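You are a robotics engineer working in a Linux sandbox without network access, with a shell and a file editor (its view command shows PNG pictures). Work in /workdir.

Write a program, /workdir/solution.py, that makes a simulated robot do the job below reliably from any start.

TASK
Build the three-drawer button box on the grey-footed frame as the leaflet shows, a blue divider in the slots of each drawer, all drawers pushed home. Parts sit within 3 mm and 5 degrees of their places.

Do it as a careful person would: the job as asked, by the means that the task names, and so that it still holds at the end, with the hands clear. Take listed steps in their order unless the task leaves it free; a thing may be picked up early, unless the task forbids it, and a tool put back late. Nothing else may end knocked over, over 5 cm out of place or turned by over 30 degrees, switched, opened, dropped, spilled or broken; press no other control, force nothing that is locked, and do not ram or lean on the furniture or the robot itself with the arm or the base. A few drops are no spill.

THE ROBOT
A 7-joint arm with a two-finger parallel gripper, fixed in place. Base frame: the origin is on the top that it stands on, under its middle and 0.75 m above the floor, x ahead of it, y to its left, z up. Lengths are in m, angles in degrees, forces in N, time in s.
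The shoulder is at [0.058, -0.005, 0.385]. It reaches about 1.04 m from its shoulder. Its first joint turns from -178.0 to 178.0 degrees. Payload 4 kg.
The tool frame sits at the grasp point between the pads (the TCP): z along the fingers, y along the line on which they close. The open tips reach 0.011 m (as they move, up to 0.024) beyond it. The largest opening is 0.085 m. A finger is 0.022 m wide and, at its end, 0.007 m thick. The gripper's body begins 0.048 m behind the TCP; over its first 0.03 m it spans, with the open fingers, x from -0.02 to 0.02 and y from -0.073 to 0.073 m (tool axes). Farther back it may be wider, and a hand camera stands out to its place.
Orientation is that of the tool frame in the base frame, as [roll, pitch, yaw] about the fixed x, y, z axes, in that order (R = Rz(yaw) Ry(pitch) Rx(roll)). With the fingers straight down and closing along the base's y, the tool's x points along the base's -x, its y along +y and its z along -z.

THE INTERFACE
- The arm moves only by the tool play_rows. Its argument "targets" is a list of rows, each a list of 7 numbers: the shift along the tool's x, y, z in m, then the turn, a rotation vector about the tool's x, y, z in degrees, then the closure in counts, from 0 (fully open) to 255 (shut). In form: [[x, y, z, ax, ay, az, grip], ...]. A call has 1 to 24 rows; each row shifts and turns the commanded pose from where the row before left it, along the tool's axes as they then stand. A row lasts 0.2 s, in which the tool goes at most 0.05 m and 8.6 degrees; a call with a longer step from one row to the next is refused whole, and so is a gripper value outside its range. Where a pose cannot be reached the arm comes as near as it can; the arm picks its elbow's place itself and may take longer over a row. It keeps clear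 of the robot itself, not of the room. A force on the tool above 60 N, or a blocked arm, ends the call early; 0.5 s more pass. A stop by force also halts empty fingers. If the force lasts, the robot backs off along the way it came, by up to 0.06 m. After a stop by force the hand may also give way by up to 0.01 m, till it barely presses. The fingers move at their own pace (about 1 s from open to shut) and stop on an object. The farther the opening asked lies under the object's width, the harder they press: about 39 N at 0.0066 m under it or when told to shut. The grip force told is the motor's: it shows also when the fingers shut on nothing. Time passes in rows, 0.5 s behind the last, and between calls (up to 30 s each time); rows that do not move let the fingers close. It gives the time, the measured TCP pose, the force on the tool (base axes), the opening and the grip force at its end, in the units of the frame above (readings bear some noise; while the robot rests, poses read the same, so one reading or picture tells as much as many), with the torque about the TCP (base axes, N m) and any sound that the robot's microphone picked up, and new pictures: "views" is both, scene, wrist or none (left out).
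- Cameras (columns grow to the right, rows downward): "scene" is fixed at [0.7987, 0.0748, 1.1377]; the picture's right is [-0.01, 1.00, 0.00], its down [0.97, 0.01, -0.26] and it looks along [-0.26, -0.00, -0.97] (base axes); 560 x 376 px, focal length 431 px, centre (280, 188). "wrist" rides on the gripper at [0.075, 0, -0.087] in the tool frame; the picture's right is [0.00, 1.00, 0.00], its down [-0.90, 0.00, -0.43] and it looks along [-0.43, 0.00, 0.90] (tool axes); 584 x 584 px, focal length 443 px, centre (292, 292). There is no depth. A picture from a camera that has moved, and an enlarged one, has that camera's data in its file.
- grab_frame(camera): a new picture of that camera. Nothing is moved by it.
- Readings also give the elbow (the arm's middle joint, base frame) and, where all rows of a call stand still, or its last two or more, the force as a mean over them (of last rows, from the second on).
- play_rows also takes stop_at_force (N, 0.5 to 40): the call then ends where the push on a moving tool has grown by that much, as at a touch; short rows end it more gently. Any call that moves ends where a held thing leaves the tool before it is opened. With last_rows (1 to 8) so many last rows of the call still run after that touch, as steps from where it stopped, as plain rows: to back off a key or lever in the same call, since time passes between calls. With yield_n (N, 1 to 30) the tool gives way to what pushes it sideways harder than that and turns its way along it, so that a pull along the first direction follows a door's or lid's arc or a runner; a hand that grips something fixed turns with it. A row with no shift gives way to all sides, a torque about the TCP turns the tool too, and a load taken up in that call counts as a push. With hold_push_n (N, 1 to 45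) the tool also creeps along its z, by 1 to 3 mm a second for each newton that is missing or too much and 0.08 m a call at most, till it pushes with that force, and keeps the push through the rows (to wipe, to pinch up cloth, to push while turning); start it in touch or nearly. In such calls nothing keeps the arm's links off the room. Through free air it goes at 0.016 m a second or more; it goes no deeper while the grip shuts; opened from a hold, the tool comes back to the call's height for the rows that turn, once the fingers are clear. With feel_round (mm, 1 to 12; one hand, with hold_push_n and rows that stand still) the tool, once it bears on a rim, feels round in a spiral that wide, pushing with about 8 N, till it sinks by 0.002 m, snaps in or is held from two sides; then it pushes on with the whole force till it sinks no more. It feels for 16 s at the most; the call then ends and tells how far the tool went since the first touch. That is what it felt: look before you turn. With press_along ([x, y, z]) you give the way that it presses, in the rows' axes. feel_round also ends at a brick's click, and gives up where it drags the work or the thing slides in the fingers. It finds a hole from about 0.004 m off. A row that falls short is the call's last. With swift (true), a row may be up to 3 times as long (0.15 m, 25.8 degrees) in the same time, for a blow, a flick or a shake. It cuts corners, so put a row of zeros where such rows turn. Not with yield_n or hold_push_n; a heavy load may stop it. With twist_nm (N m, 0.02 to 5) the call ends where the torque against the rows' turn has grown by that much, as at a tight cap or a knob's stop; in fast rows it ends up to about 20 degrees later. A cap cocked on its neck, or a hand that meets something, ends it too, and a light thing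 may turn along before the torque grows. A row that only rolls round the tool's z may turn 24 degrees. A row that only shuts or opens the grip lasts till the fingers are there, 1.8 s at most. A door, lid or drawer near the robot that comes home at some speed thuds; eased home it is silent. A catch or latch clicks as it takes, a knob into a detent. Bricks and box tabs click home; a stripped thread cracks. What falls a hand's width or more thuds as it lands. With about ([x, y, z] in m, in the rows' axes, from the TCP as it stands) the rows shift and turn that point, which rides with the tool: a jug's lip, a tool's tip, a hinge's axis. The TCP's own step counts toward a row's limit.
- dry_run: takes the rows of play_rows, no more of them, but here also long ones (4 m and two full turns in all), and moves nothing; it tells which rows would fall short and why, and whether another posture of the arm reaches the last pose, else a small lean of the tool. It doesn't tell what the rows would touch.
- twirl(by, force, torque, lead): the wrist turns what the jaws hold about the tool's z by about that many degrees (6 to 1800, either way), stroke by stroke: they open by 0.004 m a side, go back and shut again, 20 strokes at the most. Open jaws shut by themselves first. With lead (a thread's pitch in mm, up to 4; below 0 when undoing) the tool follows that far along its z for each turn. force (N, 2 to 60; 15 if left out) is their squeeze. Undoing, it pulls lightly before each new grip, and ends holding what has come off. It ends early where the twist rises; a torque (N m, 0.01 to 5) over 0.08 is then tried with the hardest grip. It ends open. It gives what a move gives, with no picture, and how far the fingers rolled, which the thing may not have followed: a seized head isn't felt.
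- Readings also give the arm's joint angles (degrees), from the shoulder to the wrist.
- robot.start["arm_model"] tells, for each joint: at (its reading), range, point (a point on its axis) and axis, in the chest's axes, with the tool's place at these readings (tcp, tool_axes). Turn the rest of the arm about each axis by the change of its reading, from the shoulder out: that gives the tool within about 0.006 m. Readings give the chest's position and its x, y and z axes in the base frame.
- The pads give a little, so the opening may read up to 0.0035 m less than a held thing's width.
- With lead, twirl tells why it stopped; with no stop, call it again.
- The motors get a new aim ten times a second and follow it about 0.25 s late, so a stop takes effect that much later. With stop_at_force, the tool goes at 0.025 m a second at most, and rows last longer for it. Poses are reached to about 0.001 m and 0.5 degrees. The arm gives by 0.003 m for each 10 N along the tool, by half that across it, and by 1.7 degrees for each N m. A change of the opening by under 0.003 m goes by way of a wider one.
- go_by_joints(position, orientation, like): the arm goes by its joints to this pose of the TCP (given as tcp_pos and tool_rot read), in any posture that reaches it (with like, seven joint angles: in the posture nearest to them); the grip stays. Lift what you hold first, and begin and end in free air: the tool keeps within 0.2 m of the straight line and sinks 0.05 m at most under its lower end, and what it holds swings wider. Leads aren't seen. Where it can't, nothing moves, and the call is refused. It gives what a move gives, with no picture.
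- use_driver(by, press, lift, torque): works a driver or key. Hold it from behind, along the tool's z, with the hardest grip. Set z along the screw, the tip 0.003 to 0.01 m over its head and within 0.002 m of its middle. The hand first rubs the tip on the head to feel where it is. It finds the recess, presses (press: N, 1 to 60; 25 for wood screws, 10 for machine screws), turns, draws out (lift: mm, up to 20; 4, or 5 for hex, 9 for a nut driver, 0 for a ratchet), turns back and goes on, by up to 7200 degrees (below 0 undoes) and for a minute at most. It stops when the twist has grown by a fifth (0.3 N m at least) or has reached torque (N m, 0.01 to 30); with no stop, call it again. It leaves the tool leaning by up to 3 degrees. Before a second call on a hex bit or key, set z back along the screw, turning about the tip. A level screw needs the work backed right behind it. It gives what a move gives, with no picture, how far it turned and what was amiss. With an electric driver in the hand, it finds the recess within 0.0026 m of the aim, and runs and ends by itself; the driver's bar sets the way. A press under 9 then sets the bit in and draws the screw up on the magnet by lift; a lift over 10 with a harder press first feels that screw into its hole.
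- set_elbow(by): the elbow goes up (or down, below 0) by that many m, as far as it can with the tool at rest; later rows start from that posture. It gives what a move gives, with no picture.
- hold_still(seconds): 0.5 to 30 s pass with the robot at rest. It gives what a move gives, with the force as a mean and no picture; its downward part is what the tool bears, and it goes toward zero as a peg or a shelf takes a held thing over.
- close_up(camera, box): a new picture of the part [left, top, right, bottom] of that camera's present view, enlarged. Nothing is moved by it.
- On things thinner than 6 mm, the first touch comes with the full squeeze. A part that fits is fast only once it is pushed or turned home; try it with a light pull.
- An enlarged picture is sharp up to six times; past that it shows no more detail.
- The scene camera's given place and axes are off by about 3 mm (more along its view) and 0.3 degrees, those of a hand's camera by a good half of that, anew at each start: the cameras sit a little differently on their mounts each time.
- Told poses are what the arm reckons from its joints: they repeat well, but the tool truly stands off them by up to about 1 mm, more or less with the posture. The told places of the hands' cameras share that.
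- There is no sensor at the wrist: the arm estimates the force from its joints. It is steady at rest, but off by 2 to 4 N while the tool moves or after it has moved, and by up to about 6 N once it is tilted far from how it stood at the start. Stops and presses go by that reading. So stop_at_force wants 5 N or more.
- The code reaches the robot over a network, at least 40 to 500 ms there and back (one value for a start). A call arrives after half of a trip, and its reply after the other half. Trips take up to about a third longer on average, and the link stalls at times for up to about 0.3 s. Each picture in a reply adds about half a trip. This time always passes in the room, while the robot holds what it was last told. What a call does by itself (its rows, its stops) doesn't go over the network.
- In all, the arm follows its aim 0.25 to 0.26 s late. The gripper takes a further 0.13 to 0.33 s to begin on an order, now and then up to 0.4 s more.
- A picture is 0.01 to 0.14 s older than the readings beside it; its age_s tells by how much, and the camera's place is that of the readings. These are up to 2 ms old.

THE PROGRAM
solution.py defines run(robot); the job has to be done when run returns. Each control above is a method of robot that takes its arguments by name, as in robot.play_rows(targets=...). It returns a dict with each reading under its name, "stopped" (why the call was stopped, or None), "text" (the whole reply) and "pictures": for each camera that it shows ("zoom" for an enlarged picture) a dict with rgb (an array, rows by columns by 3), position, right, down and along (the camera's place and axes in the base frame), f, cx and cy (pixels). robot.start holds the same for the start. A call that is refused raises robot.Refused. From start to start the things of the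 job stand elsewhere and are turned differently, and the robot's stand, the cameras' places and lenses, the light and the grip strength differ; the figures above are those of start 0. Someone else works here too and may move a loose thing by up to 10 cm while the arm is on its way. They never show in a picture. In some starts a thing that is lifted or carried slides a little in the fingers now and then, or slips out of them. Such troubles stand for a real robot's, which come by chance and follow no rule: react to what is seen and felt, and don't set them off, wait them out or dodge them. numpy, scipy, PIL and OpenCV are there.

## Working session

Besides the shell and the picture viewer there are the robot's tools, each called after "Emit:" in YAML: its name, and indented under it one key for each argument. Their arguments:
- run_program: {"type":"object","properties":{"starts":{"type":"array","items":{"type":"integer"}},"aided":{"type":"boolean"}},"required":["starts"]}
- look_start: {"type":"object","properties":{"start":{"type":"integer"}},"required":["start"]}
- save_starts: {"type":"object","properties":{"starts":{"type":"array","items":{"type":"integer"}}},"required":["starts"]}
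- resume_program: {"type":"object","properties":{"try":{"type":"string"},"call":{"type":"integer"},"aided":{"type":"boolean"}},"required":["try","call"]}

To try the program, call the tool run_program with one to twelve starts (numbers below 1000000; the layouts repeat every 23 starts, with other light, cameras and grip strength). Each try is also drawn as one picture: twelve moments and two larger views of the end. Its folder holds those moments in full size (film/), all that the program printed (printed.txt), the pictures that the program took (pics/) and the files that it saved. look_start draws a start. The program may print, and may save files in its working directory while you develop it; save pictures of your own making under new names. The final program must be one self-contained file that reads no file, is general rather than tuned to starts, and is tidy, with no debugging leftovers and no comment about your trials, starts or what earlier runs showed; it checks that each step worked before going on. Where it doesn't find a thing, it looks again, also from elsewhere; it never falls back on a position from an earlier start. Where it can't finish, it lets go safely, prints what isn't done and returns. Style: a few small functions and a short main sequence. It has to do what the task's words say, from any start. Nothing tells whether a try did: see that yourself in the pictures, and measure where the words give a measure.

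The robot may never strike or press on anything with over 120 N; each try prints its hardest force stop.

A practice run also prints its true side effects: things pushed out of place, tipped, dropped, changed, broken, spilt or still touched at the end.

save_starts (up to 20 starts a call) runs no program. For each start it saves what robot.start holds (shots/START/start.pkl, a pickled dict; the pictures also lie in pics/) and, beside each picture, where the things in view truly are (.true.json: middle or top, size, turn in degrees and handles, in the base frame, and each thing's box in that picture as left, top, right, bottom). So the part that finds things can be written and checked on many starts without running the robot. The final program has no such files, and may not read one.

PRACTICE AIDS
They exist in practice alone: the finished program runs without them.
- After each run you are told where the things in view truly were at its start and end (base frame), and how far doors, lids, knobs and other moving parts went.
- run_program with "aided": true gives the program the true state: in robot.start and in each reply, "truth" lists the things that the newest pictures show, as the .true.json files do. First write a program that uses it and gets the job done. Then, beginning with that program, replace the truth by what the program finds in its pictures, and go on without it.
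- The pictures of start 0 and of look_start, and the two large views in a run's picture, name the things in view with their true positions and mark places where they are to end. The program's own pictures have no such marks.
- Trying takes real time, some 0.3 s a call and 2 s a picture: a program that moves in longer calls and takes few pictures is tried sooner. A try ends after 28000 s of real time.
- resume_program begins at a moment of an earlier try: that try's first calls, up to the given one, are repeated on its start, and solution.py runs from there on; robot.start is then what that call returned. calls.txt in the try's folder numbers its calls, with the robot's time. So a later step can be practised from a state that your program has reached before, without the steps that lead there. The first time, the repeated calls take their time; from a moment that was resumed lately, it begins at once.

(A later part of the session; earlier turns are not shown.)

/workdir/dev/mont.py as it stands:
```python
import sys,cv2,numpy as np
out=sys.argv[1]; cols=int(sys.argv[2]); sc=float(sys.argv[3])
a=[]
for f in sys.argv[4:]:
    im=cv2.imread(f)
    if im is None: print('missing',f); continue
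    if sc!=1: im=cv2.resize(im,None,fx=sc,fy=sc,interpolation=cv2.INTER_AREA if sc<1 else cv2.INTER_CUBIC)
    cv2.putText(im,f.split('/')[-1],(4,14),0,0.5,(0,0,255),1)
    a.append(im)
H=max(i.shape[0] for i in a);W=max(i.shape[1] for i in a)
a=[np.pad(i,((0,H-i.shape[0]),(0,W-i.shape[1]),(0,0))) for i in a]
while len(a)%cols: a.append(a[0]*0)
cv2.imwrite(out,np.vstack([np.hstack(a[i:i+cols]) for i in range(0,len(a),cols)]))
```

```bash
cd /workdir && cut -c1-230 runs/014_start0/printed.txt; ls runs/014_start0 runs/014_start0/film
```

```text
[   0.0 c0] survey {'drawer': 3, 'divider': 3, 'frame': 2, 'tray': 1, 0: 1}
[   0.0 c0] park (0, 25)
[   9.9 c3]    v1 find_leaflet leaflet share 0.84 n 232 d [ 1.  -4.9 -2.6] [0.21, 1.51, -2.55] [371.1 324.1   0.2] yaw 57.04 tilt -0.04,-28.47
[   9.9 c4]    v2 identify tray share 0.86 n 407 [  77.2 -292.     4.9] yaw 27.98 tilt -0.09,-0.02
[   9.9 c5]    v3 identify 0 share 0.96 n 541 [452.5 130.1  12.1] yaw -32.97 tilt -0.32,-0.05
[   9.9 c5]    v3 identify 0 share 0.96 n 541 [452.5 130.1  12.1] yaw -32.97 tilt -0.32,-0.05
[   9.9 c6]    v4 identify frame share 0.97 n 396 [282.6  15.9   3.7] yaw 151.68 tilt 0.36,0.22
[   9.9 c6]    v4 identify frame share 0.97 n 396 [282.6  15.9   3.7] yaw 151.68 tilt 0.36,0.22
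[   9.9 c7]    v5 identify frame share 0.86 n 446 [ 251.  -191.8    4.6] yaw 132.99 tilt 0.03,0.22
[   9.9 c7]    v5 identify frame share 0.86 n 446 [ 251.  -191.8    4.6] yaw 132.99 tilt 0.03,0.22
[   9.9 c8]    v6 identify drawer share 0.87 n 513 [708.7 159.1   3.7] yaw 6.75 tilt -0.34,0.04
[   9.9 c9]    v7 identify drawer share 0.90 n 456 [656.6 372.7   2.3] yaw -132.37 tilt -0.01,-0.43
[   9.9 c10]    v8 identify drawer share 0.94 n 464 [572.4 -27.7   2. ] yaw -59.07 tilt -0.16,-0.45
[   9.9 c11]    v9 identify divider share 0.67 n 218 [535.5 250.9   6.2] yaw -135.12 tilt -0.19,-0.01
[   9.9 c11]    v9 identify divider share 0.97 n 221 [592.5 307.6   6.4] yaw 44.80 tilt 0.04,0.02
[   9.9 c11]    v9 identify divider share 0.92 n 221 [563.7 279.3   6.3] yaw -135.08 tilt 0.11,-0.02
[   9.9 c11] fetch drawer [708.7 159.1] at [-37.  -56.5  44. ] lean 0 roll 0 joints [  6.  -10.8   1.2 113.2  -0.5  52.9   1.3]
[  32.1 c14]    v10 sight drawer share 0.86 n 459 d [-2.6 -2.6 -0.7] [-0.1, -0.0, 0.2] [706.3 156.3  -0.7] yaw 6.95 tilt 0.00,-0.10
[  36.8 c16]    ease 36 left [-0.3 -0.7 -0.6] [-0.   0.  -0.2] F [-1.9, 1.3, 0.7]
[  39.6 c18] insert drawer pull 30 dither (0, 0, 0) w 2.7 joints [ 8.5 64.  -1.  64.5  1.4 51.6 -3. ]
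[  42.6 c19]    STOP stopped in row 11: the held thing left the tool; the command [-1.5, 0.7, 0.0] [0.5016, 0.1291, 0.1361] [20.6, 41.3, 6.8, 103.1, -7.8, 36.4, -35.3]
drawer: stopped in row 11: the held thing left the tool; the commanded pose is now the measured one
[  44.8 c21] survey {'drawer': 1}
[  48.2 c24]    v12 identify 0 share 0.58 n 111 [347.5 398.4   8.6] yaw 57.29 tilt 0.01,-0.12
[  48.2 c24]    v12 identify 0 share 0.55 n 104 [337.9 389.6   9.4] yaw -122.58 tilt 0.01,0.13
[  48.2 c25]    v13 identify tray share 0.52 n 142 [279.7 321.   -0.2] yaw -29.87 tilt 0.01,-0.14
[  48.2 c26]    v14 identify frame share 0.57 n 193 [261.5 211.8  -0.2] yaw 59.39 tilt -0.18,0.02
[  48.2 c26]    v14 identify 0 share 0.53 n 205 [270.  206.8   7.7] yaw 59.42 tilt -0.15,-0.02
[  48.2 c27]    v15 identify frame share 0.00 n 0 [116. 100.   0.] yaw 0.00 tilt 0.00,0.00
[  48.2 c27]    v15 identify frame share 0.00 n 0 [116. 100.   0.] yaw 0.00 tilt 0.00,0.00
[  54.4 c29]    v17 identify drawer share 0.91 n 512 [672.2 162.6   3.7] yaw -2.08 tilt -0.41,0.10
[  54.4 c29] fetch drawer [572.4 -27.7] at [-37.  -56.5  44. ] lean 0 roll 0 joints [ 21.9  27.9   8.8  95.1  -5.   57.6 -37.2]
[  62.9 c32]    v18 sight drawer share 0.92 n 460 d [-0.8 -2.5 -0.7] [-0.15, -0.01, 0.24] [569.9 -28.4  -0.7] yaw -58.83 tilt 0.01,-0.15
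[  67.6 c34]    ease 35 left [-0.9  0.5 -0.3] [-0.1  0.1  0. ] F [-0.9, 0.5, 0.2]
[  70.4 c36] insert drawer pull 30 dither (0, 0, 0) w 2.7 joints [  3.3  49.2  10.1 107.5 -18.2  25.1 -38.8]
[  74.5 c38]    v19 in_hand drawer share 0.81 n 224 d [-2.1  1.8  4. ] [-0.1, 3.01, -0.23] SLID 
[  74.5 c38]    v19 sight base share 0.96 n 162 d [-1.3 -3.8 -1.2] [-0.11, -0.04, 0.21] [449.3 127.7   6.8] yaw -32.76 tilt 0.04,-0.11
[  79.3 c40]    v20 in_hand drawer share 0.88 n 207 d [ 2.8 -0.1 -4. ] [-0.07, -3.56, 0.06] SLID 
[  92.7 c45]    STOP stopped in row 11: the force on the tool changed by as much  [-0.3, -0.1, 1.2] [0.3881, 0.0992, 0.0556] [19.3, 45.9, 3.2, 127.0, -15.3, 7.1, -34.8]
[  92.7 c45]    ease 59 left [ 0.6  1.7 -1.5] [ 0.1 -0.   0. ] F [-0.3, -0.1, 1.2]
[  93.5 c46]    v21 in_hand drawer share 0.93 n 206 d [-0.  0. -0.] [0.17, -0.0, -0.01]  
[  93.5 c46]    insert error drawer 1.6 [ 0.4 -1.4  0.6] [ 0.  -0.   0.1]
[  93.5 c46] let_go joints [ 19.2  45.9   3.1 127.  -15.3   7.1 -34.8] ideal [ 17.9  46.1   0.  126.3   0.    7.4 -50.8]
[  98.5 c49]    v22 sight drawer share 0.84 n 464 d [ 0.  -0.4 -0.2] [-0.1, -0.05, -0.09] [448.2 125.1  11.2] yaw -32.80 tilt 0.11,-0.18
[  98.5 c49]    v22 refresh base share 0.94 n 137 d [0.  0.3 0.5] [-0.04, 0.08, 0.08] [449.5 127.9   7.2] yaw -32.68 tilt -0.04,-0.15
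[  98.5 c49]    check error drawer 2.3 [ 0.4 -2.2 -0.1] [-0.  -0.1 -0.1]
[  98.5 c49] fetch divider [592.5 307.6] at [ 0.  0. 41.] lean 0 roll 0 joints [ 29.2  37.6  10.2 119.4 -14.4  23.9 -40.7]
[ 108.3 c53]    v23 sight divider share 0.98 n 157 d [-0.6 -2.8 -1.1] [-0.04, 0.11, 0.38] [594.1 305.2   4.9] yaw 45.18 tilt -0.11,-0.04
[ 113.4 c55]    ease 36 left [ 0.5 -0.1  0.5] [ 0.  -0.   0.2] F [-1.5, -0.5, -0.5]
[ 116.2 c57] insert divider pull 0 dither (0, 0, 0) w 2.7 joints [ 17.9  66.  -26.1  66.5  29.8  53.9  87.5]
[ 118.5 c58]    STOP stopped in row 7: the held thing left the tool; the commande [0.7, 0.7, -0.5] [0.5638, 0.2677, 0.1249] [16.5, 55.4, -23.2, 77.4, 25.7, 52.9, 72.5]
divider: stopped in row 7: the held thing left the tool; the commanded pose is now the measured one
[ 120.7 c60] survey {'divider': 1}
[ 124.1 c63]    v25 identify divider share 0.91 n 218 [599.2 308.2   8.1] yaw -134.38 tilt -0.12,0.09
[ 124.1 c63] fetch divider [563.7 279.3] at [ 0.  0. 41.] lean 0 roll 0 joints [ 15.3  45.3 -26.9  69.8  21.3  70.1  76.3]
[ 133.8 c67]    v26 sight divider share 0.98 n 125 d [ 3.3  0.6 -0.5] [-0.01, -0.12, 0.17] [561.7 276.6   5.5] yaw -134.91 tilt 0.12,-0.01
[ 138.7 c69]    ease 35 left [ 0.   0.5 -0.3] [-0.   0.1 -0.1] F [-0.7, -0.2, 1.0]
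[ 141.7 c71] insert divider pull 0 dither (0, 0, 0) w 2.7 joints [ 34.   58.4  10.   78.8 -12.3  44.  -64.8]
[ 147.7 c73]    v27 in_hand divider share 0.82 n 122 d [-0.1  1.6  3.6] [-0.37, -0.22, -0.18] SLID [163.5 533.5 191. ]
[ 147.7 c73]    v27 sight drawer share 0.95 n 255 d [3.3 0.5 0.4] [0.06, 0.16, -0.02] [451.2 123.7  11.6] yaw -32.82 tilt -0.06,-0.12
[ 150.8 c75]    v28 in_hand divider share 0.84 n 127 d [-0.  0. -0.] [0.15, -0.0, -0.02]  [163.5 533.5 190. ]
[ 150.8 c75]    v28 refresh drawer share 0.86 n 249 d [-0.1 -0.3  0.2] [-0.2, -0.07, -0.05] [451.  123.5  11.8] yaw -32.87 tilt 0.01,-0.32
[ 160.1 c79]    ease 46 left [-0.6 -0.3 -0.9] [-0.2 -0.1  0.2] F [-1.4, 0.3, 3.5]
[ 160.9 c80]    v29 in_hand divider share 0.85 n 124 d [0. 0. 0.] [0.25, 0.0, -0.03]  [191.5 533.5   nan]
[ 160.9 c80]    insert error divider 1.5 [ 0.1  1.4 -0.1] [0.1 0.4 0.2]
[ 160.9 c80] let_go joints [  9.9  48.8 -11.  113.2  23.5  20.4  17.7] ideal [ 18.2  48.1   0.  112.8   0.   19.5  38.9]
[ 165.9 c83]    v30 sight divider share 1.00 n 112 d [ 0.2 -0.5 -2.1] [0.01, 0.03, -0.18] [451.7 124.2  12.6] yaw -32.85 tilt -0.46,-0.22
[ 165.9 c83]    v30 refresh drawer share 0.92 n 303 d [-0.1  1.4 -0.4] [-0.11, -0.07, 0.06] [451.6 124.7  11.4] yaw -32.81 tilt 0.08,-0.43
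[ 165.9 c83]    check error divider 2.1 [ 0.4 -0.4 -1.8] [ 0.2  0.5 -0. ]
[ 165.9 c83] fetch frame [ 251.  -191.8] at [-58.   0.  40.] lean 0 roll 0 joints [  9.3  36.2 -13.4 125.2  21.8  21.   16.4]
[ 176.2 c87]    v31 sight frame share 0.95 n 322 d [ 1.5  0.3 -0.5] [0.2, -0.43, 0.33] [ 249.8 -190.9   -0.5] yaw 133.32 tilt 0.43,0.20
[ 181.2 c89]    ease 48 left [ 0.2 -1.   0.4] [-0.  -0.1 -0.2] F [-1.4, 1.0, -1.1]
[ 184.1 c91] insert frame pull 0 dither (0, 0, 0) w 4.0 joints [-38.5  45.1   9.1 129.6 -46.5   8.6 -45.7]
[ 193.2 c94]    v32 in_hand frame share 0.99 n 110 d [-0.   1.7 -0. ] [-0.13, -0.0, 0.07]  
[ 193.2 c94]    v32 sight base share 0.97 n 297 d [ 0.4 -0.3 -0.2] [0.03, -0.66, -0.07] [452.8 126.1   7.5] yaw -32.77 tilt 0.46,-0.06
[ 196.7 c96]    v33 in_hand frame share 0.90 n 107 d [-0.  -0.1 -0. ] [-0.09, -0.0, -0.11]  
[ 196.7 c96]    v33 refresh base share 0.97 n 148 d [-0.3  0.6  0.5] [0.28, 0.1, 0.05] [452.8 126.7   8. ] yaw -32.72 tilt 0.36,0.22
[ 202.5 c100]    ease 14 left [ 0.1 -0.2 -0.8] [ 0.3 -0.1  0.3] F [-1.1, 1.6, 0.5]
[ 203.3 c101]    v34 in_hand frame share 0.88 n 107 d [-0. -0.  0.] [0.0, 0.0, 0.04]  
[ 203.3 c101]    insert error frame 0.8 [0.1 0.3 0.1] [ 0.1 -0.3  0.2]
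[ 203.3 c101] let_go joints [ 16.4  41.5 -11.6 120.5  23.7  19.6   9.8] ideal [ 25.6  40.8   0.  120.1   0.   18.5  31.9]
[ 208.3 c104]    v35 sight frame share 0.85 n 288 d [-0.1 -0.3 -0.8] [-0.24, 0.5, -0.15] [452.5 126.8  57.4] yaw -32.65 tilt 0.12,0.06
[ 208.3 c104]    check error frame 1.2 [-0.   0.  -0.7] [-0.2  0.2  0.1]
[ 208.3 c104] fetch drawer [672.2 162.6] at [-37.  -56.5  44. ] lean 0 roll 0 joints [  5.4  35.4 -18.9 113.2  19.7  34.   20. ]
[ 214.9 c107]    v36 sight drawer share 0.86 n 459 d [-2.3 -2.9 -0.8] [-0.09, -0.03, 0.26] [669.8 159.8  -0.8] yaw -1.82 tilt 0.03,-0.09
[ 219.6 c109]    ease 35 left [ 0.2  0.3 -0.1] [-0.2  0.   0.2] F [-1.5, 0.4, -0.5]
[ 222.3 c111] insert drawer pull 30 dither (0, 0, 0) w 2.7 joints [  8.7  59.4  -2.8  76.6   3.4  44.  -14.2]
[ 227.1 c113]    v37 in_hand drawer share 0.67 n 183 d [-2.4  1.8 19.6] [-0.28, 6.47, -0.32] SLID 
[ 227.1 c113]    v37 sight frame share 0.99 n 135 d [-3.1 -0.3 -0.3] [-0.05, 0.36, 0.06] [449.7 128.2  57.1] yaw -32.59 tilt -0.23,0.01
[ 231.6 c115]    v38 in_hand drawer share 0.74 n 187 d [ 0.  -0.1 -0. ] [0.06, 0.0, -0.0]  
[ 238.2 c119]    STOP stopped in row 6: the force on the tool changed by as much a [0.0, 0.5, -0.6] [0.3757, 0.0726, 0.1663] [10.2, 28.9, 2.1, 123.8, -9.8, 32.4, -32.7]
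[ 238.2 c119]    ease 59 left [ 16.9  26.1 -42.8] [ 0.1 -0.4 -0. ] F [0.0, 0.5, -0.6]
[ 239.0 c120]    v39 in_hand drawer share 0.66 n 232 d [ 3.3 -0.9 -6.1] [0.94, -7.9, 0.46] SLID 
[ 239.0 c120]    insert error drawer 59.7 [ -4.3 -29.   44.7] [ 0.9  7.5 -0.5]
drawer: the drawer did not go home
[ 242.5 c121] insert drawer pull 30 dither (0, 0, 0) w 2.7 joints [ 11.2  22.4   3.3 120.9  -8.2  41.7 -34.6]
[ 246.1 c123]    v40 in_hand drawer share 0.81 n 238 d [0.6 1.1 4.3] [-0.68, -0.27, -0.35] SLID 
[ 246.1 c123]    v40 sight frame share 0.98 n 140 d [-0.1 -0.2  0.2] [-0.04, 0.15, -0.07] [449.5 128.1  57.2] yaw -32.66 tilt -0.38,-0.03
[ 250.9 c125]    v41 in_hand drawer share 0.80 n 239 d [-0. -0.  0.] [-0.03, -0.0, 0.02]  
[ 264.7 c130]    STOP stopped in row 11: the force on the tool changed by as much  [-0.8, 0.0, 0.9] [0.3886, 0.1007, 0.126] [22.0, 34.1, 5.6, 127.1, -6.3, 17.9, -44.6]
[ 264.7 c130]    ease 59 left [ 0.7  0.1 -4. ] [-0.1 -0.3 -0.4] F [-0.8, 0.0, 0.9]
[ 265.5 c131]    v42 in_hand drawer share 0.92 n 242 d [-0.3  0.3  3.3] [0.03, 0.44, -0.13] SLID 
[ 265.5 c131]    insert error drawer 1.4 [ 0.4 -0.4  0.3] [ 0.2 -0.7 -0.3]
[ 265.5 c131] let_go joints [ 22.   34.1   5.5 127.1  -6.3  17.9 -44.6] ideal [ 18.8  34.4   0.  126.4   0.   18.2 -52. ]
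[ 271.7 c134]    v43 sight drawer share 0.88 n 464 d [ 0.2 -0.1 -0.4] [-0.22, 0.21, -0.15] [449.3 126.4  61.1] yaw -33.06 tilt 0.15,-0.10
[ 271.7 c134]    v43 refresh frame share 0.98 n 132 d [ 0.3  0.3 -0.1] [-0.0, -0.2, -0.08] [449.9 128.2  57.1] yaw -32.74 tilt -0.18,-0.03
[ 271.7 c134]    check error drawer 1.3 [ 0.4 -0.8 -0. ] [-0.1 -0.3 -0.3]
[ 271.7 c134] fetch divider [535.5 250.9] at [ 0.  0. 41.] lean 0 roll 0 joints [ 28.5  31.7   8.  118.6  -6.   29.1 -49.7]
[ 277.7 c137]    v44 sight divider share 0.98 n 128 d [ 3.3  0.9 -0.5] [-0.01, -0.13, 0.27] [533.8 247.9   5.5] yaw -134.86 tilt 0.13,-0.01
[ 282.7 c139]    ease 35 left [ 0.1 -1.   0.2] [ 0.1 -0.1 -0.1] F [0.6, 0.7, 1.6]
[ 285.6 c141] insert divider pull 0 dither (0, 0, 0) w 2.7 joints [ 32.8  55.1   9.4  87.9 -13.1  38.  -62.1]
[ 291.9 c143]    v45 in_hand divider share 0.78 n 184 d [-1.8  1.6 -0.3] [-0.02, 0.41, -0.2] SLID [167.5 546.5 199. ]
[ 291.9 c143]    v45 sight drawer share 0.88 n 254 d [3.2 0.6 0.6] [-0.02, 0.17, -0.05] [452.3 125.1  61.8] yaw -33.11 tilt -0.01,-0.12
[ 295.1 c145]    v46 in_hand divider share 0.79 n 184 d [-0. -0.  0.] [-0.0, -0.0, 0.0]  [167.5 546.5 199. ]
[ 295.1 c145]    v46 refresh drawer share 0.91 n 233 d [ 0.  -0.3 -0.2] [-0.35, 0.04, 0.1] [452.1 124.9  61.6] yaw -33.01 tilt -0.06,-0.47
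[ 304.3 c149]    ease 47 left [ 0.1 -0.4 -1. ] [ 0.1 -0.4  0. ] F [-1.0, 1.5, 4.1]
[ 305.1 c150]    v47 in_hand divider share 0.80 n 124 d [0. 0. 0.] [0.09, 0.0, -0.05]  [200.5 546.5 209. ]
[ 305.1 c150]    insert error divider 1.3 [-0.2  1.3 -0. ] [0.4 0.  0.1]
[ 305.1 c150] let_go joints [  9.7  42.7 -12.1 112.7  18.9  26.9  21.1] ideal [ 18.8  41.9   0.  112.4   0.   26.   38. ]
[ 310.6 c153]    v48 sight divider share 0.92 n 126 d [-0.4  0.1 -0.2] [0.01, 0.02, -0.0] [452.4 126.4  64.4] yaw -32.95 tilt -0.09,-0.09
[ 310.6 c153]    v48 refresh drawer share 0.84 n 288 d [-0.7  0.3 -0.6] [0.11, 0.05, 0.02] [451.7 125.5  61. ] yaw -32.99 tilt -0.11,-0.36
[ 310.6 c153]    check error divider 1.3 [0.1 1.1 0.4] [ 0.3 -0.   0. ]
[ 310.6 c153] fetch frame [283.1  11.2] at [-58.   -3.6  42. ] lean 15 roll 0 joints [ -2.8  35.4 -16.7 110.   16.7  37.7  32.4]
[ 320.1 c157]    v49 sight frame share 0.98 n 358 d [ 3.7 -3.6  0.5] [-0.03, -0.55, -0.13] [281.5  16.1  -0.8] yaw 151.91 tilt 0.28,0.15
[ 325.2 c159]    ease 47 left [-0.3  0.6 -0.3] [ 0.1  0.  -0.1] F [-0.9, 0.5, -0.8]
[ 327.9 c161] insert frame pull 0 dither (0, 0, 0) w 4.0 joints [ 35.1  50.9  33.2 131.6 -47.3  18.6 -81.6]
[ 336.9 c164]    v50 in_hand frame share 0.84 n 155 d [-0.1  1.6  1.2] [0.53, -0.23, 0.08] SLID 
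[ 336.9 c164]    v50 sight frame share 0.96 n 170 d [-0.3 -0.1 -0.9] [-0.12, -0.25, 0.08] [452.5 127.   56.9] yaw -32.72 tilt -0.10,-0.17
[ 340.5 c166]    v51 in_hand frame share 0.82 n 135 d [ 0.2 -0.  -1.8] [-0.07, 0.13, -0.12] SLID 
[ 347.3 c170]    ease 14 left [-0.3 -0.3 -1.3] [-0.  -0.2 -0. ] F [-2.2, 0.7, 1.7]
[ 348.1 c171]    v52 in_hand frame share 0.68 n 149 d [-0.5  0.1  8.7] [0.26, 7.87, 0.08] SLID 
[ 348.1 c171]    insert error frame 18.9 [-0.   8.1 -7.9] [8.1 0.4 0.1]
frame: the frame did not go home
[ 350.8 c172] insert frame pull 0 dither (0, 0, 0) w 4.0 joints [ -9.3  27.6 -34.2 128.5  22.2  16.9  16.4]
[ 354.2 c174]    v53 in_hand frame share 0.84 n 126 d [-0.  0. -0.] [-0.76, -0.0, 0.02]  
[ 354.2 c174]    v53 sight frame share 0.97 n 176 d [ 0.4 -0.   0.2] [-0.03, -0.16, -0.03] [452.8 126.8  57.2] yaw -32.75 tilt 0.06,-0.20
[ 358.2 c176]    v54 in_hand frame share 0.87 n 152 d [  2.1  -0.1 -10. ] [0.53, -8.24, -0.24] SLID 
[ 365.2 c180]    ease 14 left [ 0.3  0.1 -2.8] [-0.1  0.1 -0. ] F [-1.7, 0.7, 5.8]
[ 366.0 c181]    v55 in_hand frame share 0.88 n 153 d [0.  0.1 0. ] [0.23, -0.0, -0.1]  
[ 366.0 c181]    insert error frame 2.0 [-0.3 -0.1  1.5] [-0.1  0.3  0.3]
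[ 366.0 c181] let_go joints [ -0.9  33.2 -23.6 131.2  31.5   6.7   8.2] ideal [ 17.7  30.7   0.  131.3   0.    6.   39.3]
[ 371.4 c184]    v56 sight frame share 0.94 n 360 d [ 0.3 -0.  -1.8] [0.21, -0.17, -0.36] [452.7 126.9 106.8] yaw -32.85 tilt -0.07,-0.12
[ 371.4 c184]    check error frame 0.7 [-0.1 -0.2 -0.4] [ 0.1  0.1 -0.1]
[ 371.4 c184] fetch drawer [653.8 370.8] at [ 37.  -56.5  44. ] lean 0 roll 0 joints [-30.3  28.4 -46.  126.5  23.9  23.6  25.7]
[ 378.1 c187]    v57 sight drawer share 0.92 n 463 d [-0.6  2.9 -0.2] [0.12, -0.11, -0.08] [656.3 369.3  -0.8] yaw -132.10 tilt -0.01,0.05
[ 382.8 c189]    ease 36 left [ 0.7 -0.4 -0. ] [0.2 0.1 0.2] F [-1.5, 0.5, -0.4]
[ 385.6 c191] insert drawer pull 30 dither (0, 0, 0) w 2.7 joints [ 26.6  70.1 -23.9  54.9  26.3  59.6  -1.1]
[ 392.2 c193]    v58 in_hand drawer share 0.86 n 197 d [-0.   1.5 -0. ] [-0.1, -0.0, 0.06]  
[ 392.2 c193]    v58 sight frame share 0.95 n 118 d [0.3 2.9 0.4] [0.06, -0.19, 0.07] [454.5 129.1 107.2] yaw -32.79 tilt 0.11,-0.06
[ 397.1 c195]    v59 in_hand drawer share 0.93 n 197 d [-0.  0. -0.] [0.03, -0.0, -0.04]  
[ 402.4 c199]    STOP stopped in row 5: the force on the tool changed by as much a [-0.7, 0.9, 1.3] [0.4381, 0.0341, 0.2008] [-32.6, 39.8, -56.2, 115.3, 45.3, 49.1, 97.8]
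[ 402.4 c199]    ease 59 left [ 15.8  25.6 -46.4] [ 0.3  0.5 -0. ] F [-0.7, 0.9, 1.3]
[ 403.2 c200]    v60 in_hand drawer share 0.89 n 197 d [-0. -0. -0.] [-0.01, -0.0, 0.0]  
[ 403.2 c200]    insert error drawer 54.7 [  0.8 -29.8  45.6] [ 0.  -0.2 -0. ]
drawer: the drawer did not go home
[ 405.0 c201] insert drawer pull 30 dither (0, 0, 0) w 2.7 joints [-35.4  36.8 -60.3 112.4  40.2  54.7 102. ]
[ 408.4 c203]    v61 in_hand drawer share 0.87 n 197 d [-0. -0. -0.] [-0.03, -0.0, 0.03]  
[ 408.4 c203]    v61 sight frame share 0.94 n 118 d [-0.2  0.1 -0.1] [0.03, 0.13, -0.03] [454.4 129.3 107.2] yaw -32.82 tilt -0.02,-0.03
[ 413.1 c205]    v62 in_hand drawer share 0.92 n 197 d [-0.  0. -0.] [0.04, -0.0, -0.04]  
[ 425.1 c210]    ease 59 left [-0.4  0.5 -1.3] [ 0.1 -0.2  0.1] F [-1.5, 0.9, 2.1]
[ 425.9 c211]    v63 in_hand drawer share 0.88 n 197 d [-0. -0. -0.] [0.02, -0.0, -0.01]  
[ 425.9 c211]    insert error drawer 0.9 [0.5 0.1 0.5] [0.1 0.2 0.1]
[ 425.9 c211] let_go joints [-24.5  45.9 -50.  113.3  50.2  45.6  92.1] ideal [  9.2  34.3   0.  114.1   0.   31.7 138.1]
[ 430.9 c214]    v64 sight drawer share 0.95 n 443 d [ 0.4  0.2 -0.3] [-0.01, -0.29, 0.14] [454.8 128.2 111.4] yaw -32.58 tilt 0.08,0.03
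[ 430.9 c214]    v64 refresh frame share 0.91 n 136 d [0.2 0.3 0.2] [-0.03, 0.06, 0.17] [454.7 129.5 107.4] yaw -32.65 tilt -0.08,-0.06
[ 430.9 c214]    check error drawer 0.8 [ 0.7 -0.   0. ] [ 0.1 -0.2  0.1]
[ 430.9 c214] fetch divider [599.2 308.2] at [ 0.  0. 41.] lean 0 roll 0 joints [-21.1  42.8 -55.3 103.3  41.7  57.   95.9]
[ 447.9 c219]    v65 sight divider share 0.54 n 168 d [-12.    9.9  -0.2] [-0.0, -0.02, 0.11] [614.6 309.8   5.8] yaw -134.27 tilt 0.02,-0.00
divider: the divider is not where it was
[ 449.9 c221] survey {'divider': 1}
[ 453.2 c224]    v67 identify divider share 0.90 n 200 [592.4 305.1   7.2] yaw -134.25 tilt -0.30,-0.08
[ 453.2 c224] fetch divider [592.4 305.1] at [ 0.  0. 41.] lean 0 roll 0 joints [ 35.4  64.    0.3  23.9  -0.3  92.2 -79.5]
[ 458.4 c227]    v68 sight divider share 0.80 n 130 d [ 3.1 -6.1  1.4] [0.03, -0.05, 0.12] [585.8 307.1   7.4] yaw -134.14 tilt 0.05,0.03
[ 463.2 c229]    ease 35 left [-0.4  0.4  0.1] [0.1 0.1 0.3] F [-1.7, 0.8, -0.3]
divider: the fingers did not close on the wall of the divider
[ 467.4 c232] fetch divider [585.8 307.1] at [ 0.  0. 41.] lean 0 roll 0 joints [ 30.3  60.4   0.3  68.6  -0.3  51.1 -73.8]
[ 471.9 c235]    v69 sight divider share 0.80 n 115 d [-17.   17.5   0.1] [-0.03, 0.02, -0.73] [610.2 307.1   7.5] yaw -134.86 tilt 0.03,-0.00
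[ 476.5 c237]    ease 35 left [-0.7 -0.2 -0.1] [-0.1 -0.  -0. ] F [-2.1, 1.7, -1.5]
divider: the fingers did not close on the wall of the divider
[ 481.0 c240] fetch divider [610.2 307.1] at [ 0.  0. 41.] lean 0 roll 0 joints [ 29.7  62.9   1.5  62.7  -1.6  54.4 -72.9]
[ 490.3 c244]    v70 sight divider share 0.82 n 144 d [ -6.1 -27.    2.7] [-0.0, 0.28, 0.32] [595.3 330.5  10.1] yaw -134.54 tilt -0.25,-0.01
[ 495.2 c246]    ease 36 left [ 0.1 -0.4  0.3] [ 0.  -0.2 -0.3] F [-2.0, 1.2, -0.4]
divider: the fingers did not close on the wall of the divider
[ 499.4 c249] fetch divider [595.3 330.5] at [ 0.  0. 41.] lean 0 roll 0 joints [ 18.4  66.6 -31.   62.7  33.4  58.6  84.6]
[ 508.5 c253]    v71 sight divider share 0.76 n 123 d [ 4.1 25.4 -2.8] [-0.01, -0.38, -0.34] [610.6 309.8   7.4] yaw -134.89 tilt 0.13,-0.02
[ 513.5 c255]    ease 35 left [ 0.  -0.3 -0.5] [ 0.1  0.1 -0.1] F [-1.3, -0.2, -0.3]
divider: the fingers did not close on the wall of the divider
Not done: divider, tray
[ 517.7 c258] END real 519 done 7
runs/014_start0:
calls.txt
film
film.png
log.pkl
pics
printed.txt
solution.py
v001.jpg
v002.jpg
v003.jpg
v004.jpg
v005.jpg
v006.jpg
v007.jpg
v008.jpg
v009.jpg
v010.jpg
v011.jpg
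v012.jpg
v013.jpg
v014.jpg
v015.jpg
v016.jpg
v017.jpg
v018.jpg
v019.jpg
v020.jpg
v021.jpg
v022.jpg
v023.jpg
v024.jpg
v025.jpg
v026.jpg
v027.jpg
v028.jpg
v029.jpg
v030.jpg
v031.jpg
v032.jpg
v033.jpg
v034.jpg
v035.jpg
v036.jpg
v037.jpg
v038.jpg
v039.jpg
v040.jpg
v041.jpg
v042.jpg
v043.jpg
v044.jpg
v045.jpg
v046.jpg
v047.jpg
v048.jpg
v049.jpg
v050.jpg
v051.jpg
v052.jpg
v053.jpg
v054.jpg
v055.jpg
v056.jpg
v057.jpg
v058.jpg
v059.jpg
v060.jpg
v061.jpg
v062.jpg
v063.jpg
v064.jpg
v065.jpg
v066.jpg
v067.jpg
v068.jpg
v069.jpg
v070.jpg
v071.jpg

runs/014_start0/film:
00_0s.png
01_22s.png
02_48s.png
03_74s.png
04_95s.png
05_120s.png
06_155s.png
07_201s.png
08_254s.png
09_336s.png
10_422s.png
11_518s.png
```

```bash
cd /workdir && python3 dev/mont.py /tmp/m101.png 3 0.6 runs/014_start0/v024.jpg runs/014_start0/v025.jpg runs/014_start0/v026.jpg runs/014_start0/v065.jpg runs/014_start0/v067.jpg runs/014_start0/v068.jpg && echo ok
```

```text
ok
```

View /tmp/m101.png

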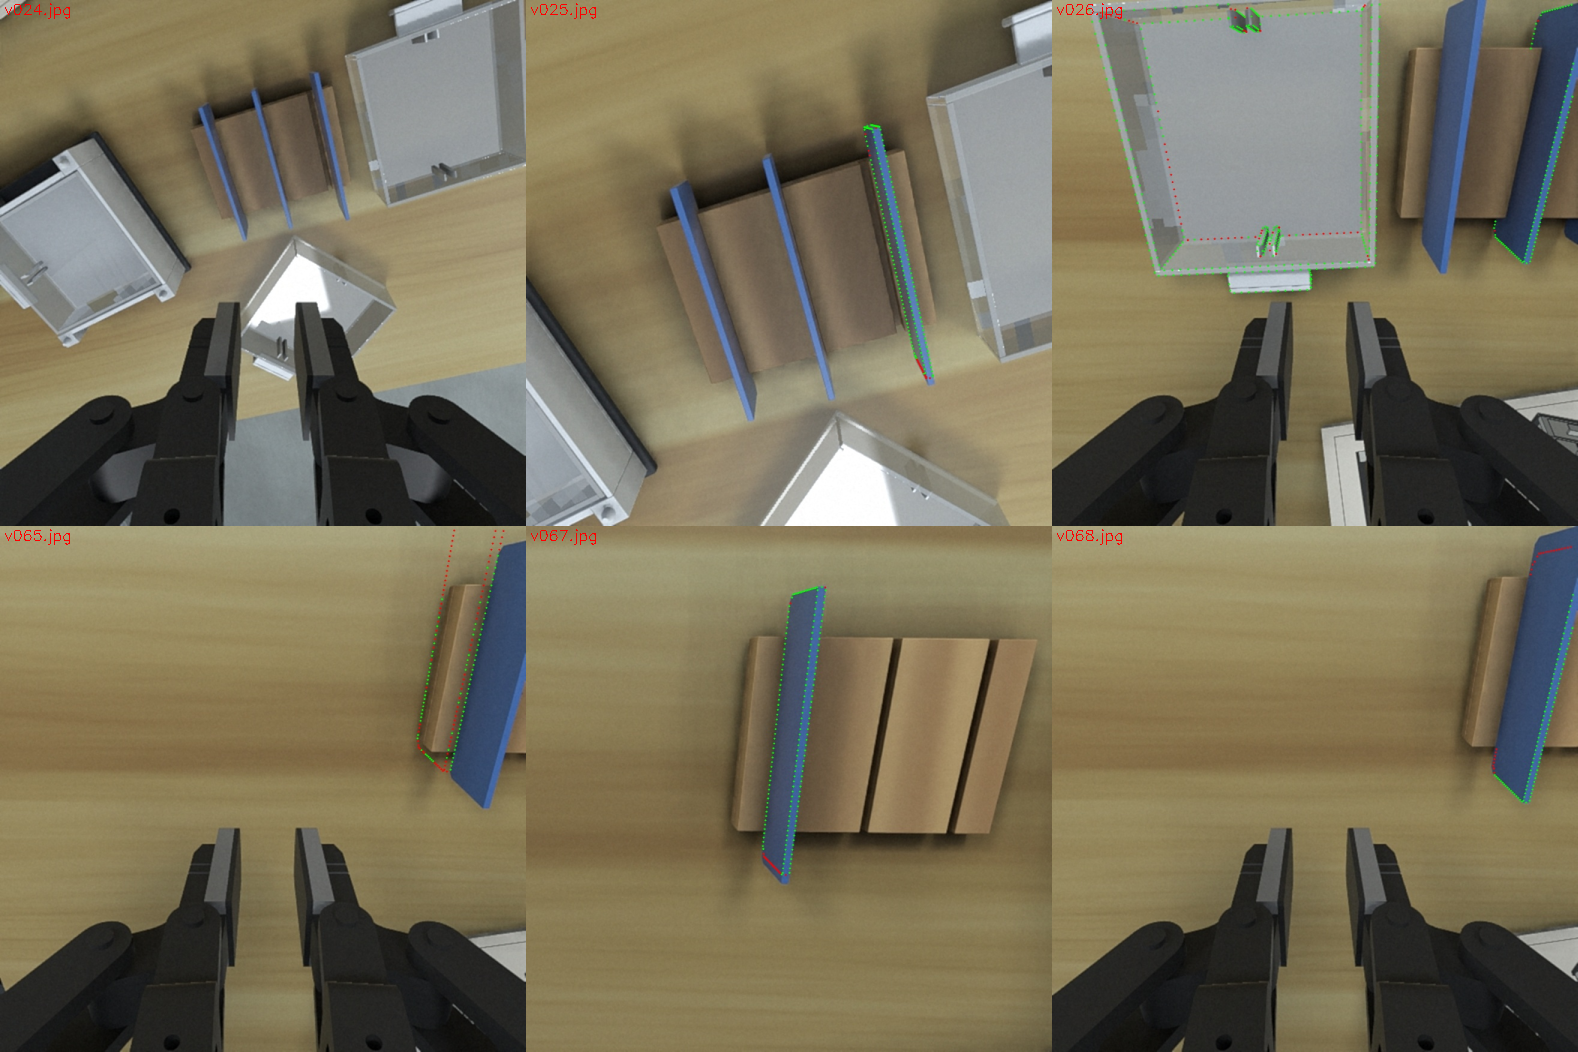

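```bash
cd /workdir && R=runs/014_start0; python3 dev/mont.py /tmp/m102.png 3 0.7 $R/v019.jpg $R/v020.jpg $R/v037.jpg $R/v039.jpg $R/v040.jpg $R/v042.jpg && python3 dev/mont.py /tmp/m103.png 3 0.7 $R/v050.jpg $R/v051.jpg $R/v052.jpg $R/v053.jpg $R/v054.jpg $R/v055.jpg && echo ok; cat dev/replay.py dev/load.py
```

```text
ok
"""Replays the survey offline on the pictures of an earlier run."""
import pickle, sys
exec(open('/workdir/dev/load.py').read())
def load(run):
    start, log = pickle.load(open(f'/workdir/runs/{run}/log.pkl','rb'))
    views=[]; arm=None
    class R: pass
    last=start
    for name,kw,r in log:
        if isinstance(r,dict) and 'tcp_pos' in r: last=r
        if isinstance(r,dict) and r.get('pictures'):
            for k,p in r['pictures'].items():
                r=last
                cam = kw.get('camera',k)
                tool = pose(1000*np.array(r['tcp_pos'])); tool[:3,:3]=Rotation.from_euler('xyz',r['tool_rot'],degrees=True).as_matrix()
                where = tool@MOUNT
                if cam=='scene':
                    where = pose(1000*np.asarray(p['position'])); where[:3,:3]=Rotation.from_matrix(np.array([p['right'],p['down'],p['along']]).T).as_matrix()
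                views.append((p,where,tool,1000*r['gripper_width'],cam))
    return start, log, views
def getview(views,n):
    p,where,tool,w,cam=views[n-1]; v=View(p,where,[hand(tool,w)]); v.rgb=p['rgb']; v.tool=tool; v.width=w; return v
def draw(v,things,name,others=()):
    c=cv2.resize(v.rgb[...,::-1],None,fx=1.5,fy=1.5,interpolation=cv2.INTER_CUBIC)
    for t in things:
        px,nm,_=v.sight(t,pose(),others)
        if len(px)==0: continue
        miss,ct=v.nearest_edges(px,nm,2)
        for p,ok in zip(px,(abs(miss)<1)&(ct>0.015)):
            cv2.circle(c,tuple(np.round((p*1.5+.25)*4).astype(int)),4,(0,255,0) if ok else (0,0,255),-1,cv2.LINE_AA,2)
    cv2.imwrite(name,c)
def ps(T): return f"{T[:3,3]} yaw {heading(T[:3,0]):.2f} tilt {np.degrees(T[2,0]):.2f},{np.degrees(T[2,1]):.2f}"
np.set_printoptions(suppress=True, precision=1, linewidth=200)
def fileview(path):
    j=json.load(open(path+'.json')); rgb=cv2.imread(path+'.png')[...,::-1].copy(); j['rgb']=rgb
    where = pose(1000*np.asarray(j['position'])); where[:3,:3]=Rotation.from_matrix(np.array([j['right'],j['down'],j['along']]).T).as_matrix()
    tool=where@inv(MOUNT); v=View(j,where,[hand(tool,3)]); v.rgb=rgb; v.tool=tool; return v
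def plot(series,lo,hi,h=200,sx=2):
    c=np.full((h,len(series[0])*sx,3),255,np.uint8)
    for y in np.arange(np.ceil(lo*5)/5,hi,0.2): cv2.line(c,(0,int((hi-y)/(hi-lo)*h)),(c.shape[1],int((hi-y)/(hi-lo)*h)),(0,0,0) if abs(y)<1e-6 else (225,225,225))
    for x in range(0,len(series[0]),50): cv2.line(c,(x*sx,0),(x*sx,h),(225,225,225))
    for s,col in zip(series,[(255,0,0),(0,0,255),(0,160,0),(0,140,255)]):
        cv2.polylines(c,[np.c_[np.arange(len(s))*sx,(hi-np.array(s))/(hi-lo)*h].astype(np.int32)],False,col)
    return c
import glob,pickle,json,time,sys
for _f in sorted(glob.glob('/workdir/src/*.py')): exec(compile(open(_f).read(),_f,'exec'))
np.set_printoptions(suppress=True,precision=1,linewidth=200)
KN={'grey-footed drawer frame':'base','white drawer frame':'frame','white top tray':'tray','frosted drawer':'drawer','blue divider':'divider'}
```

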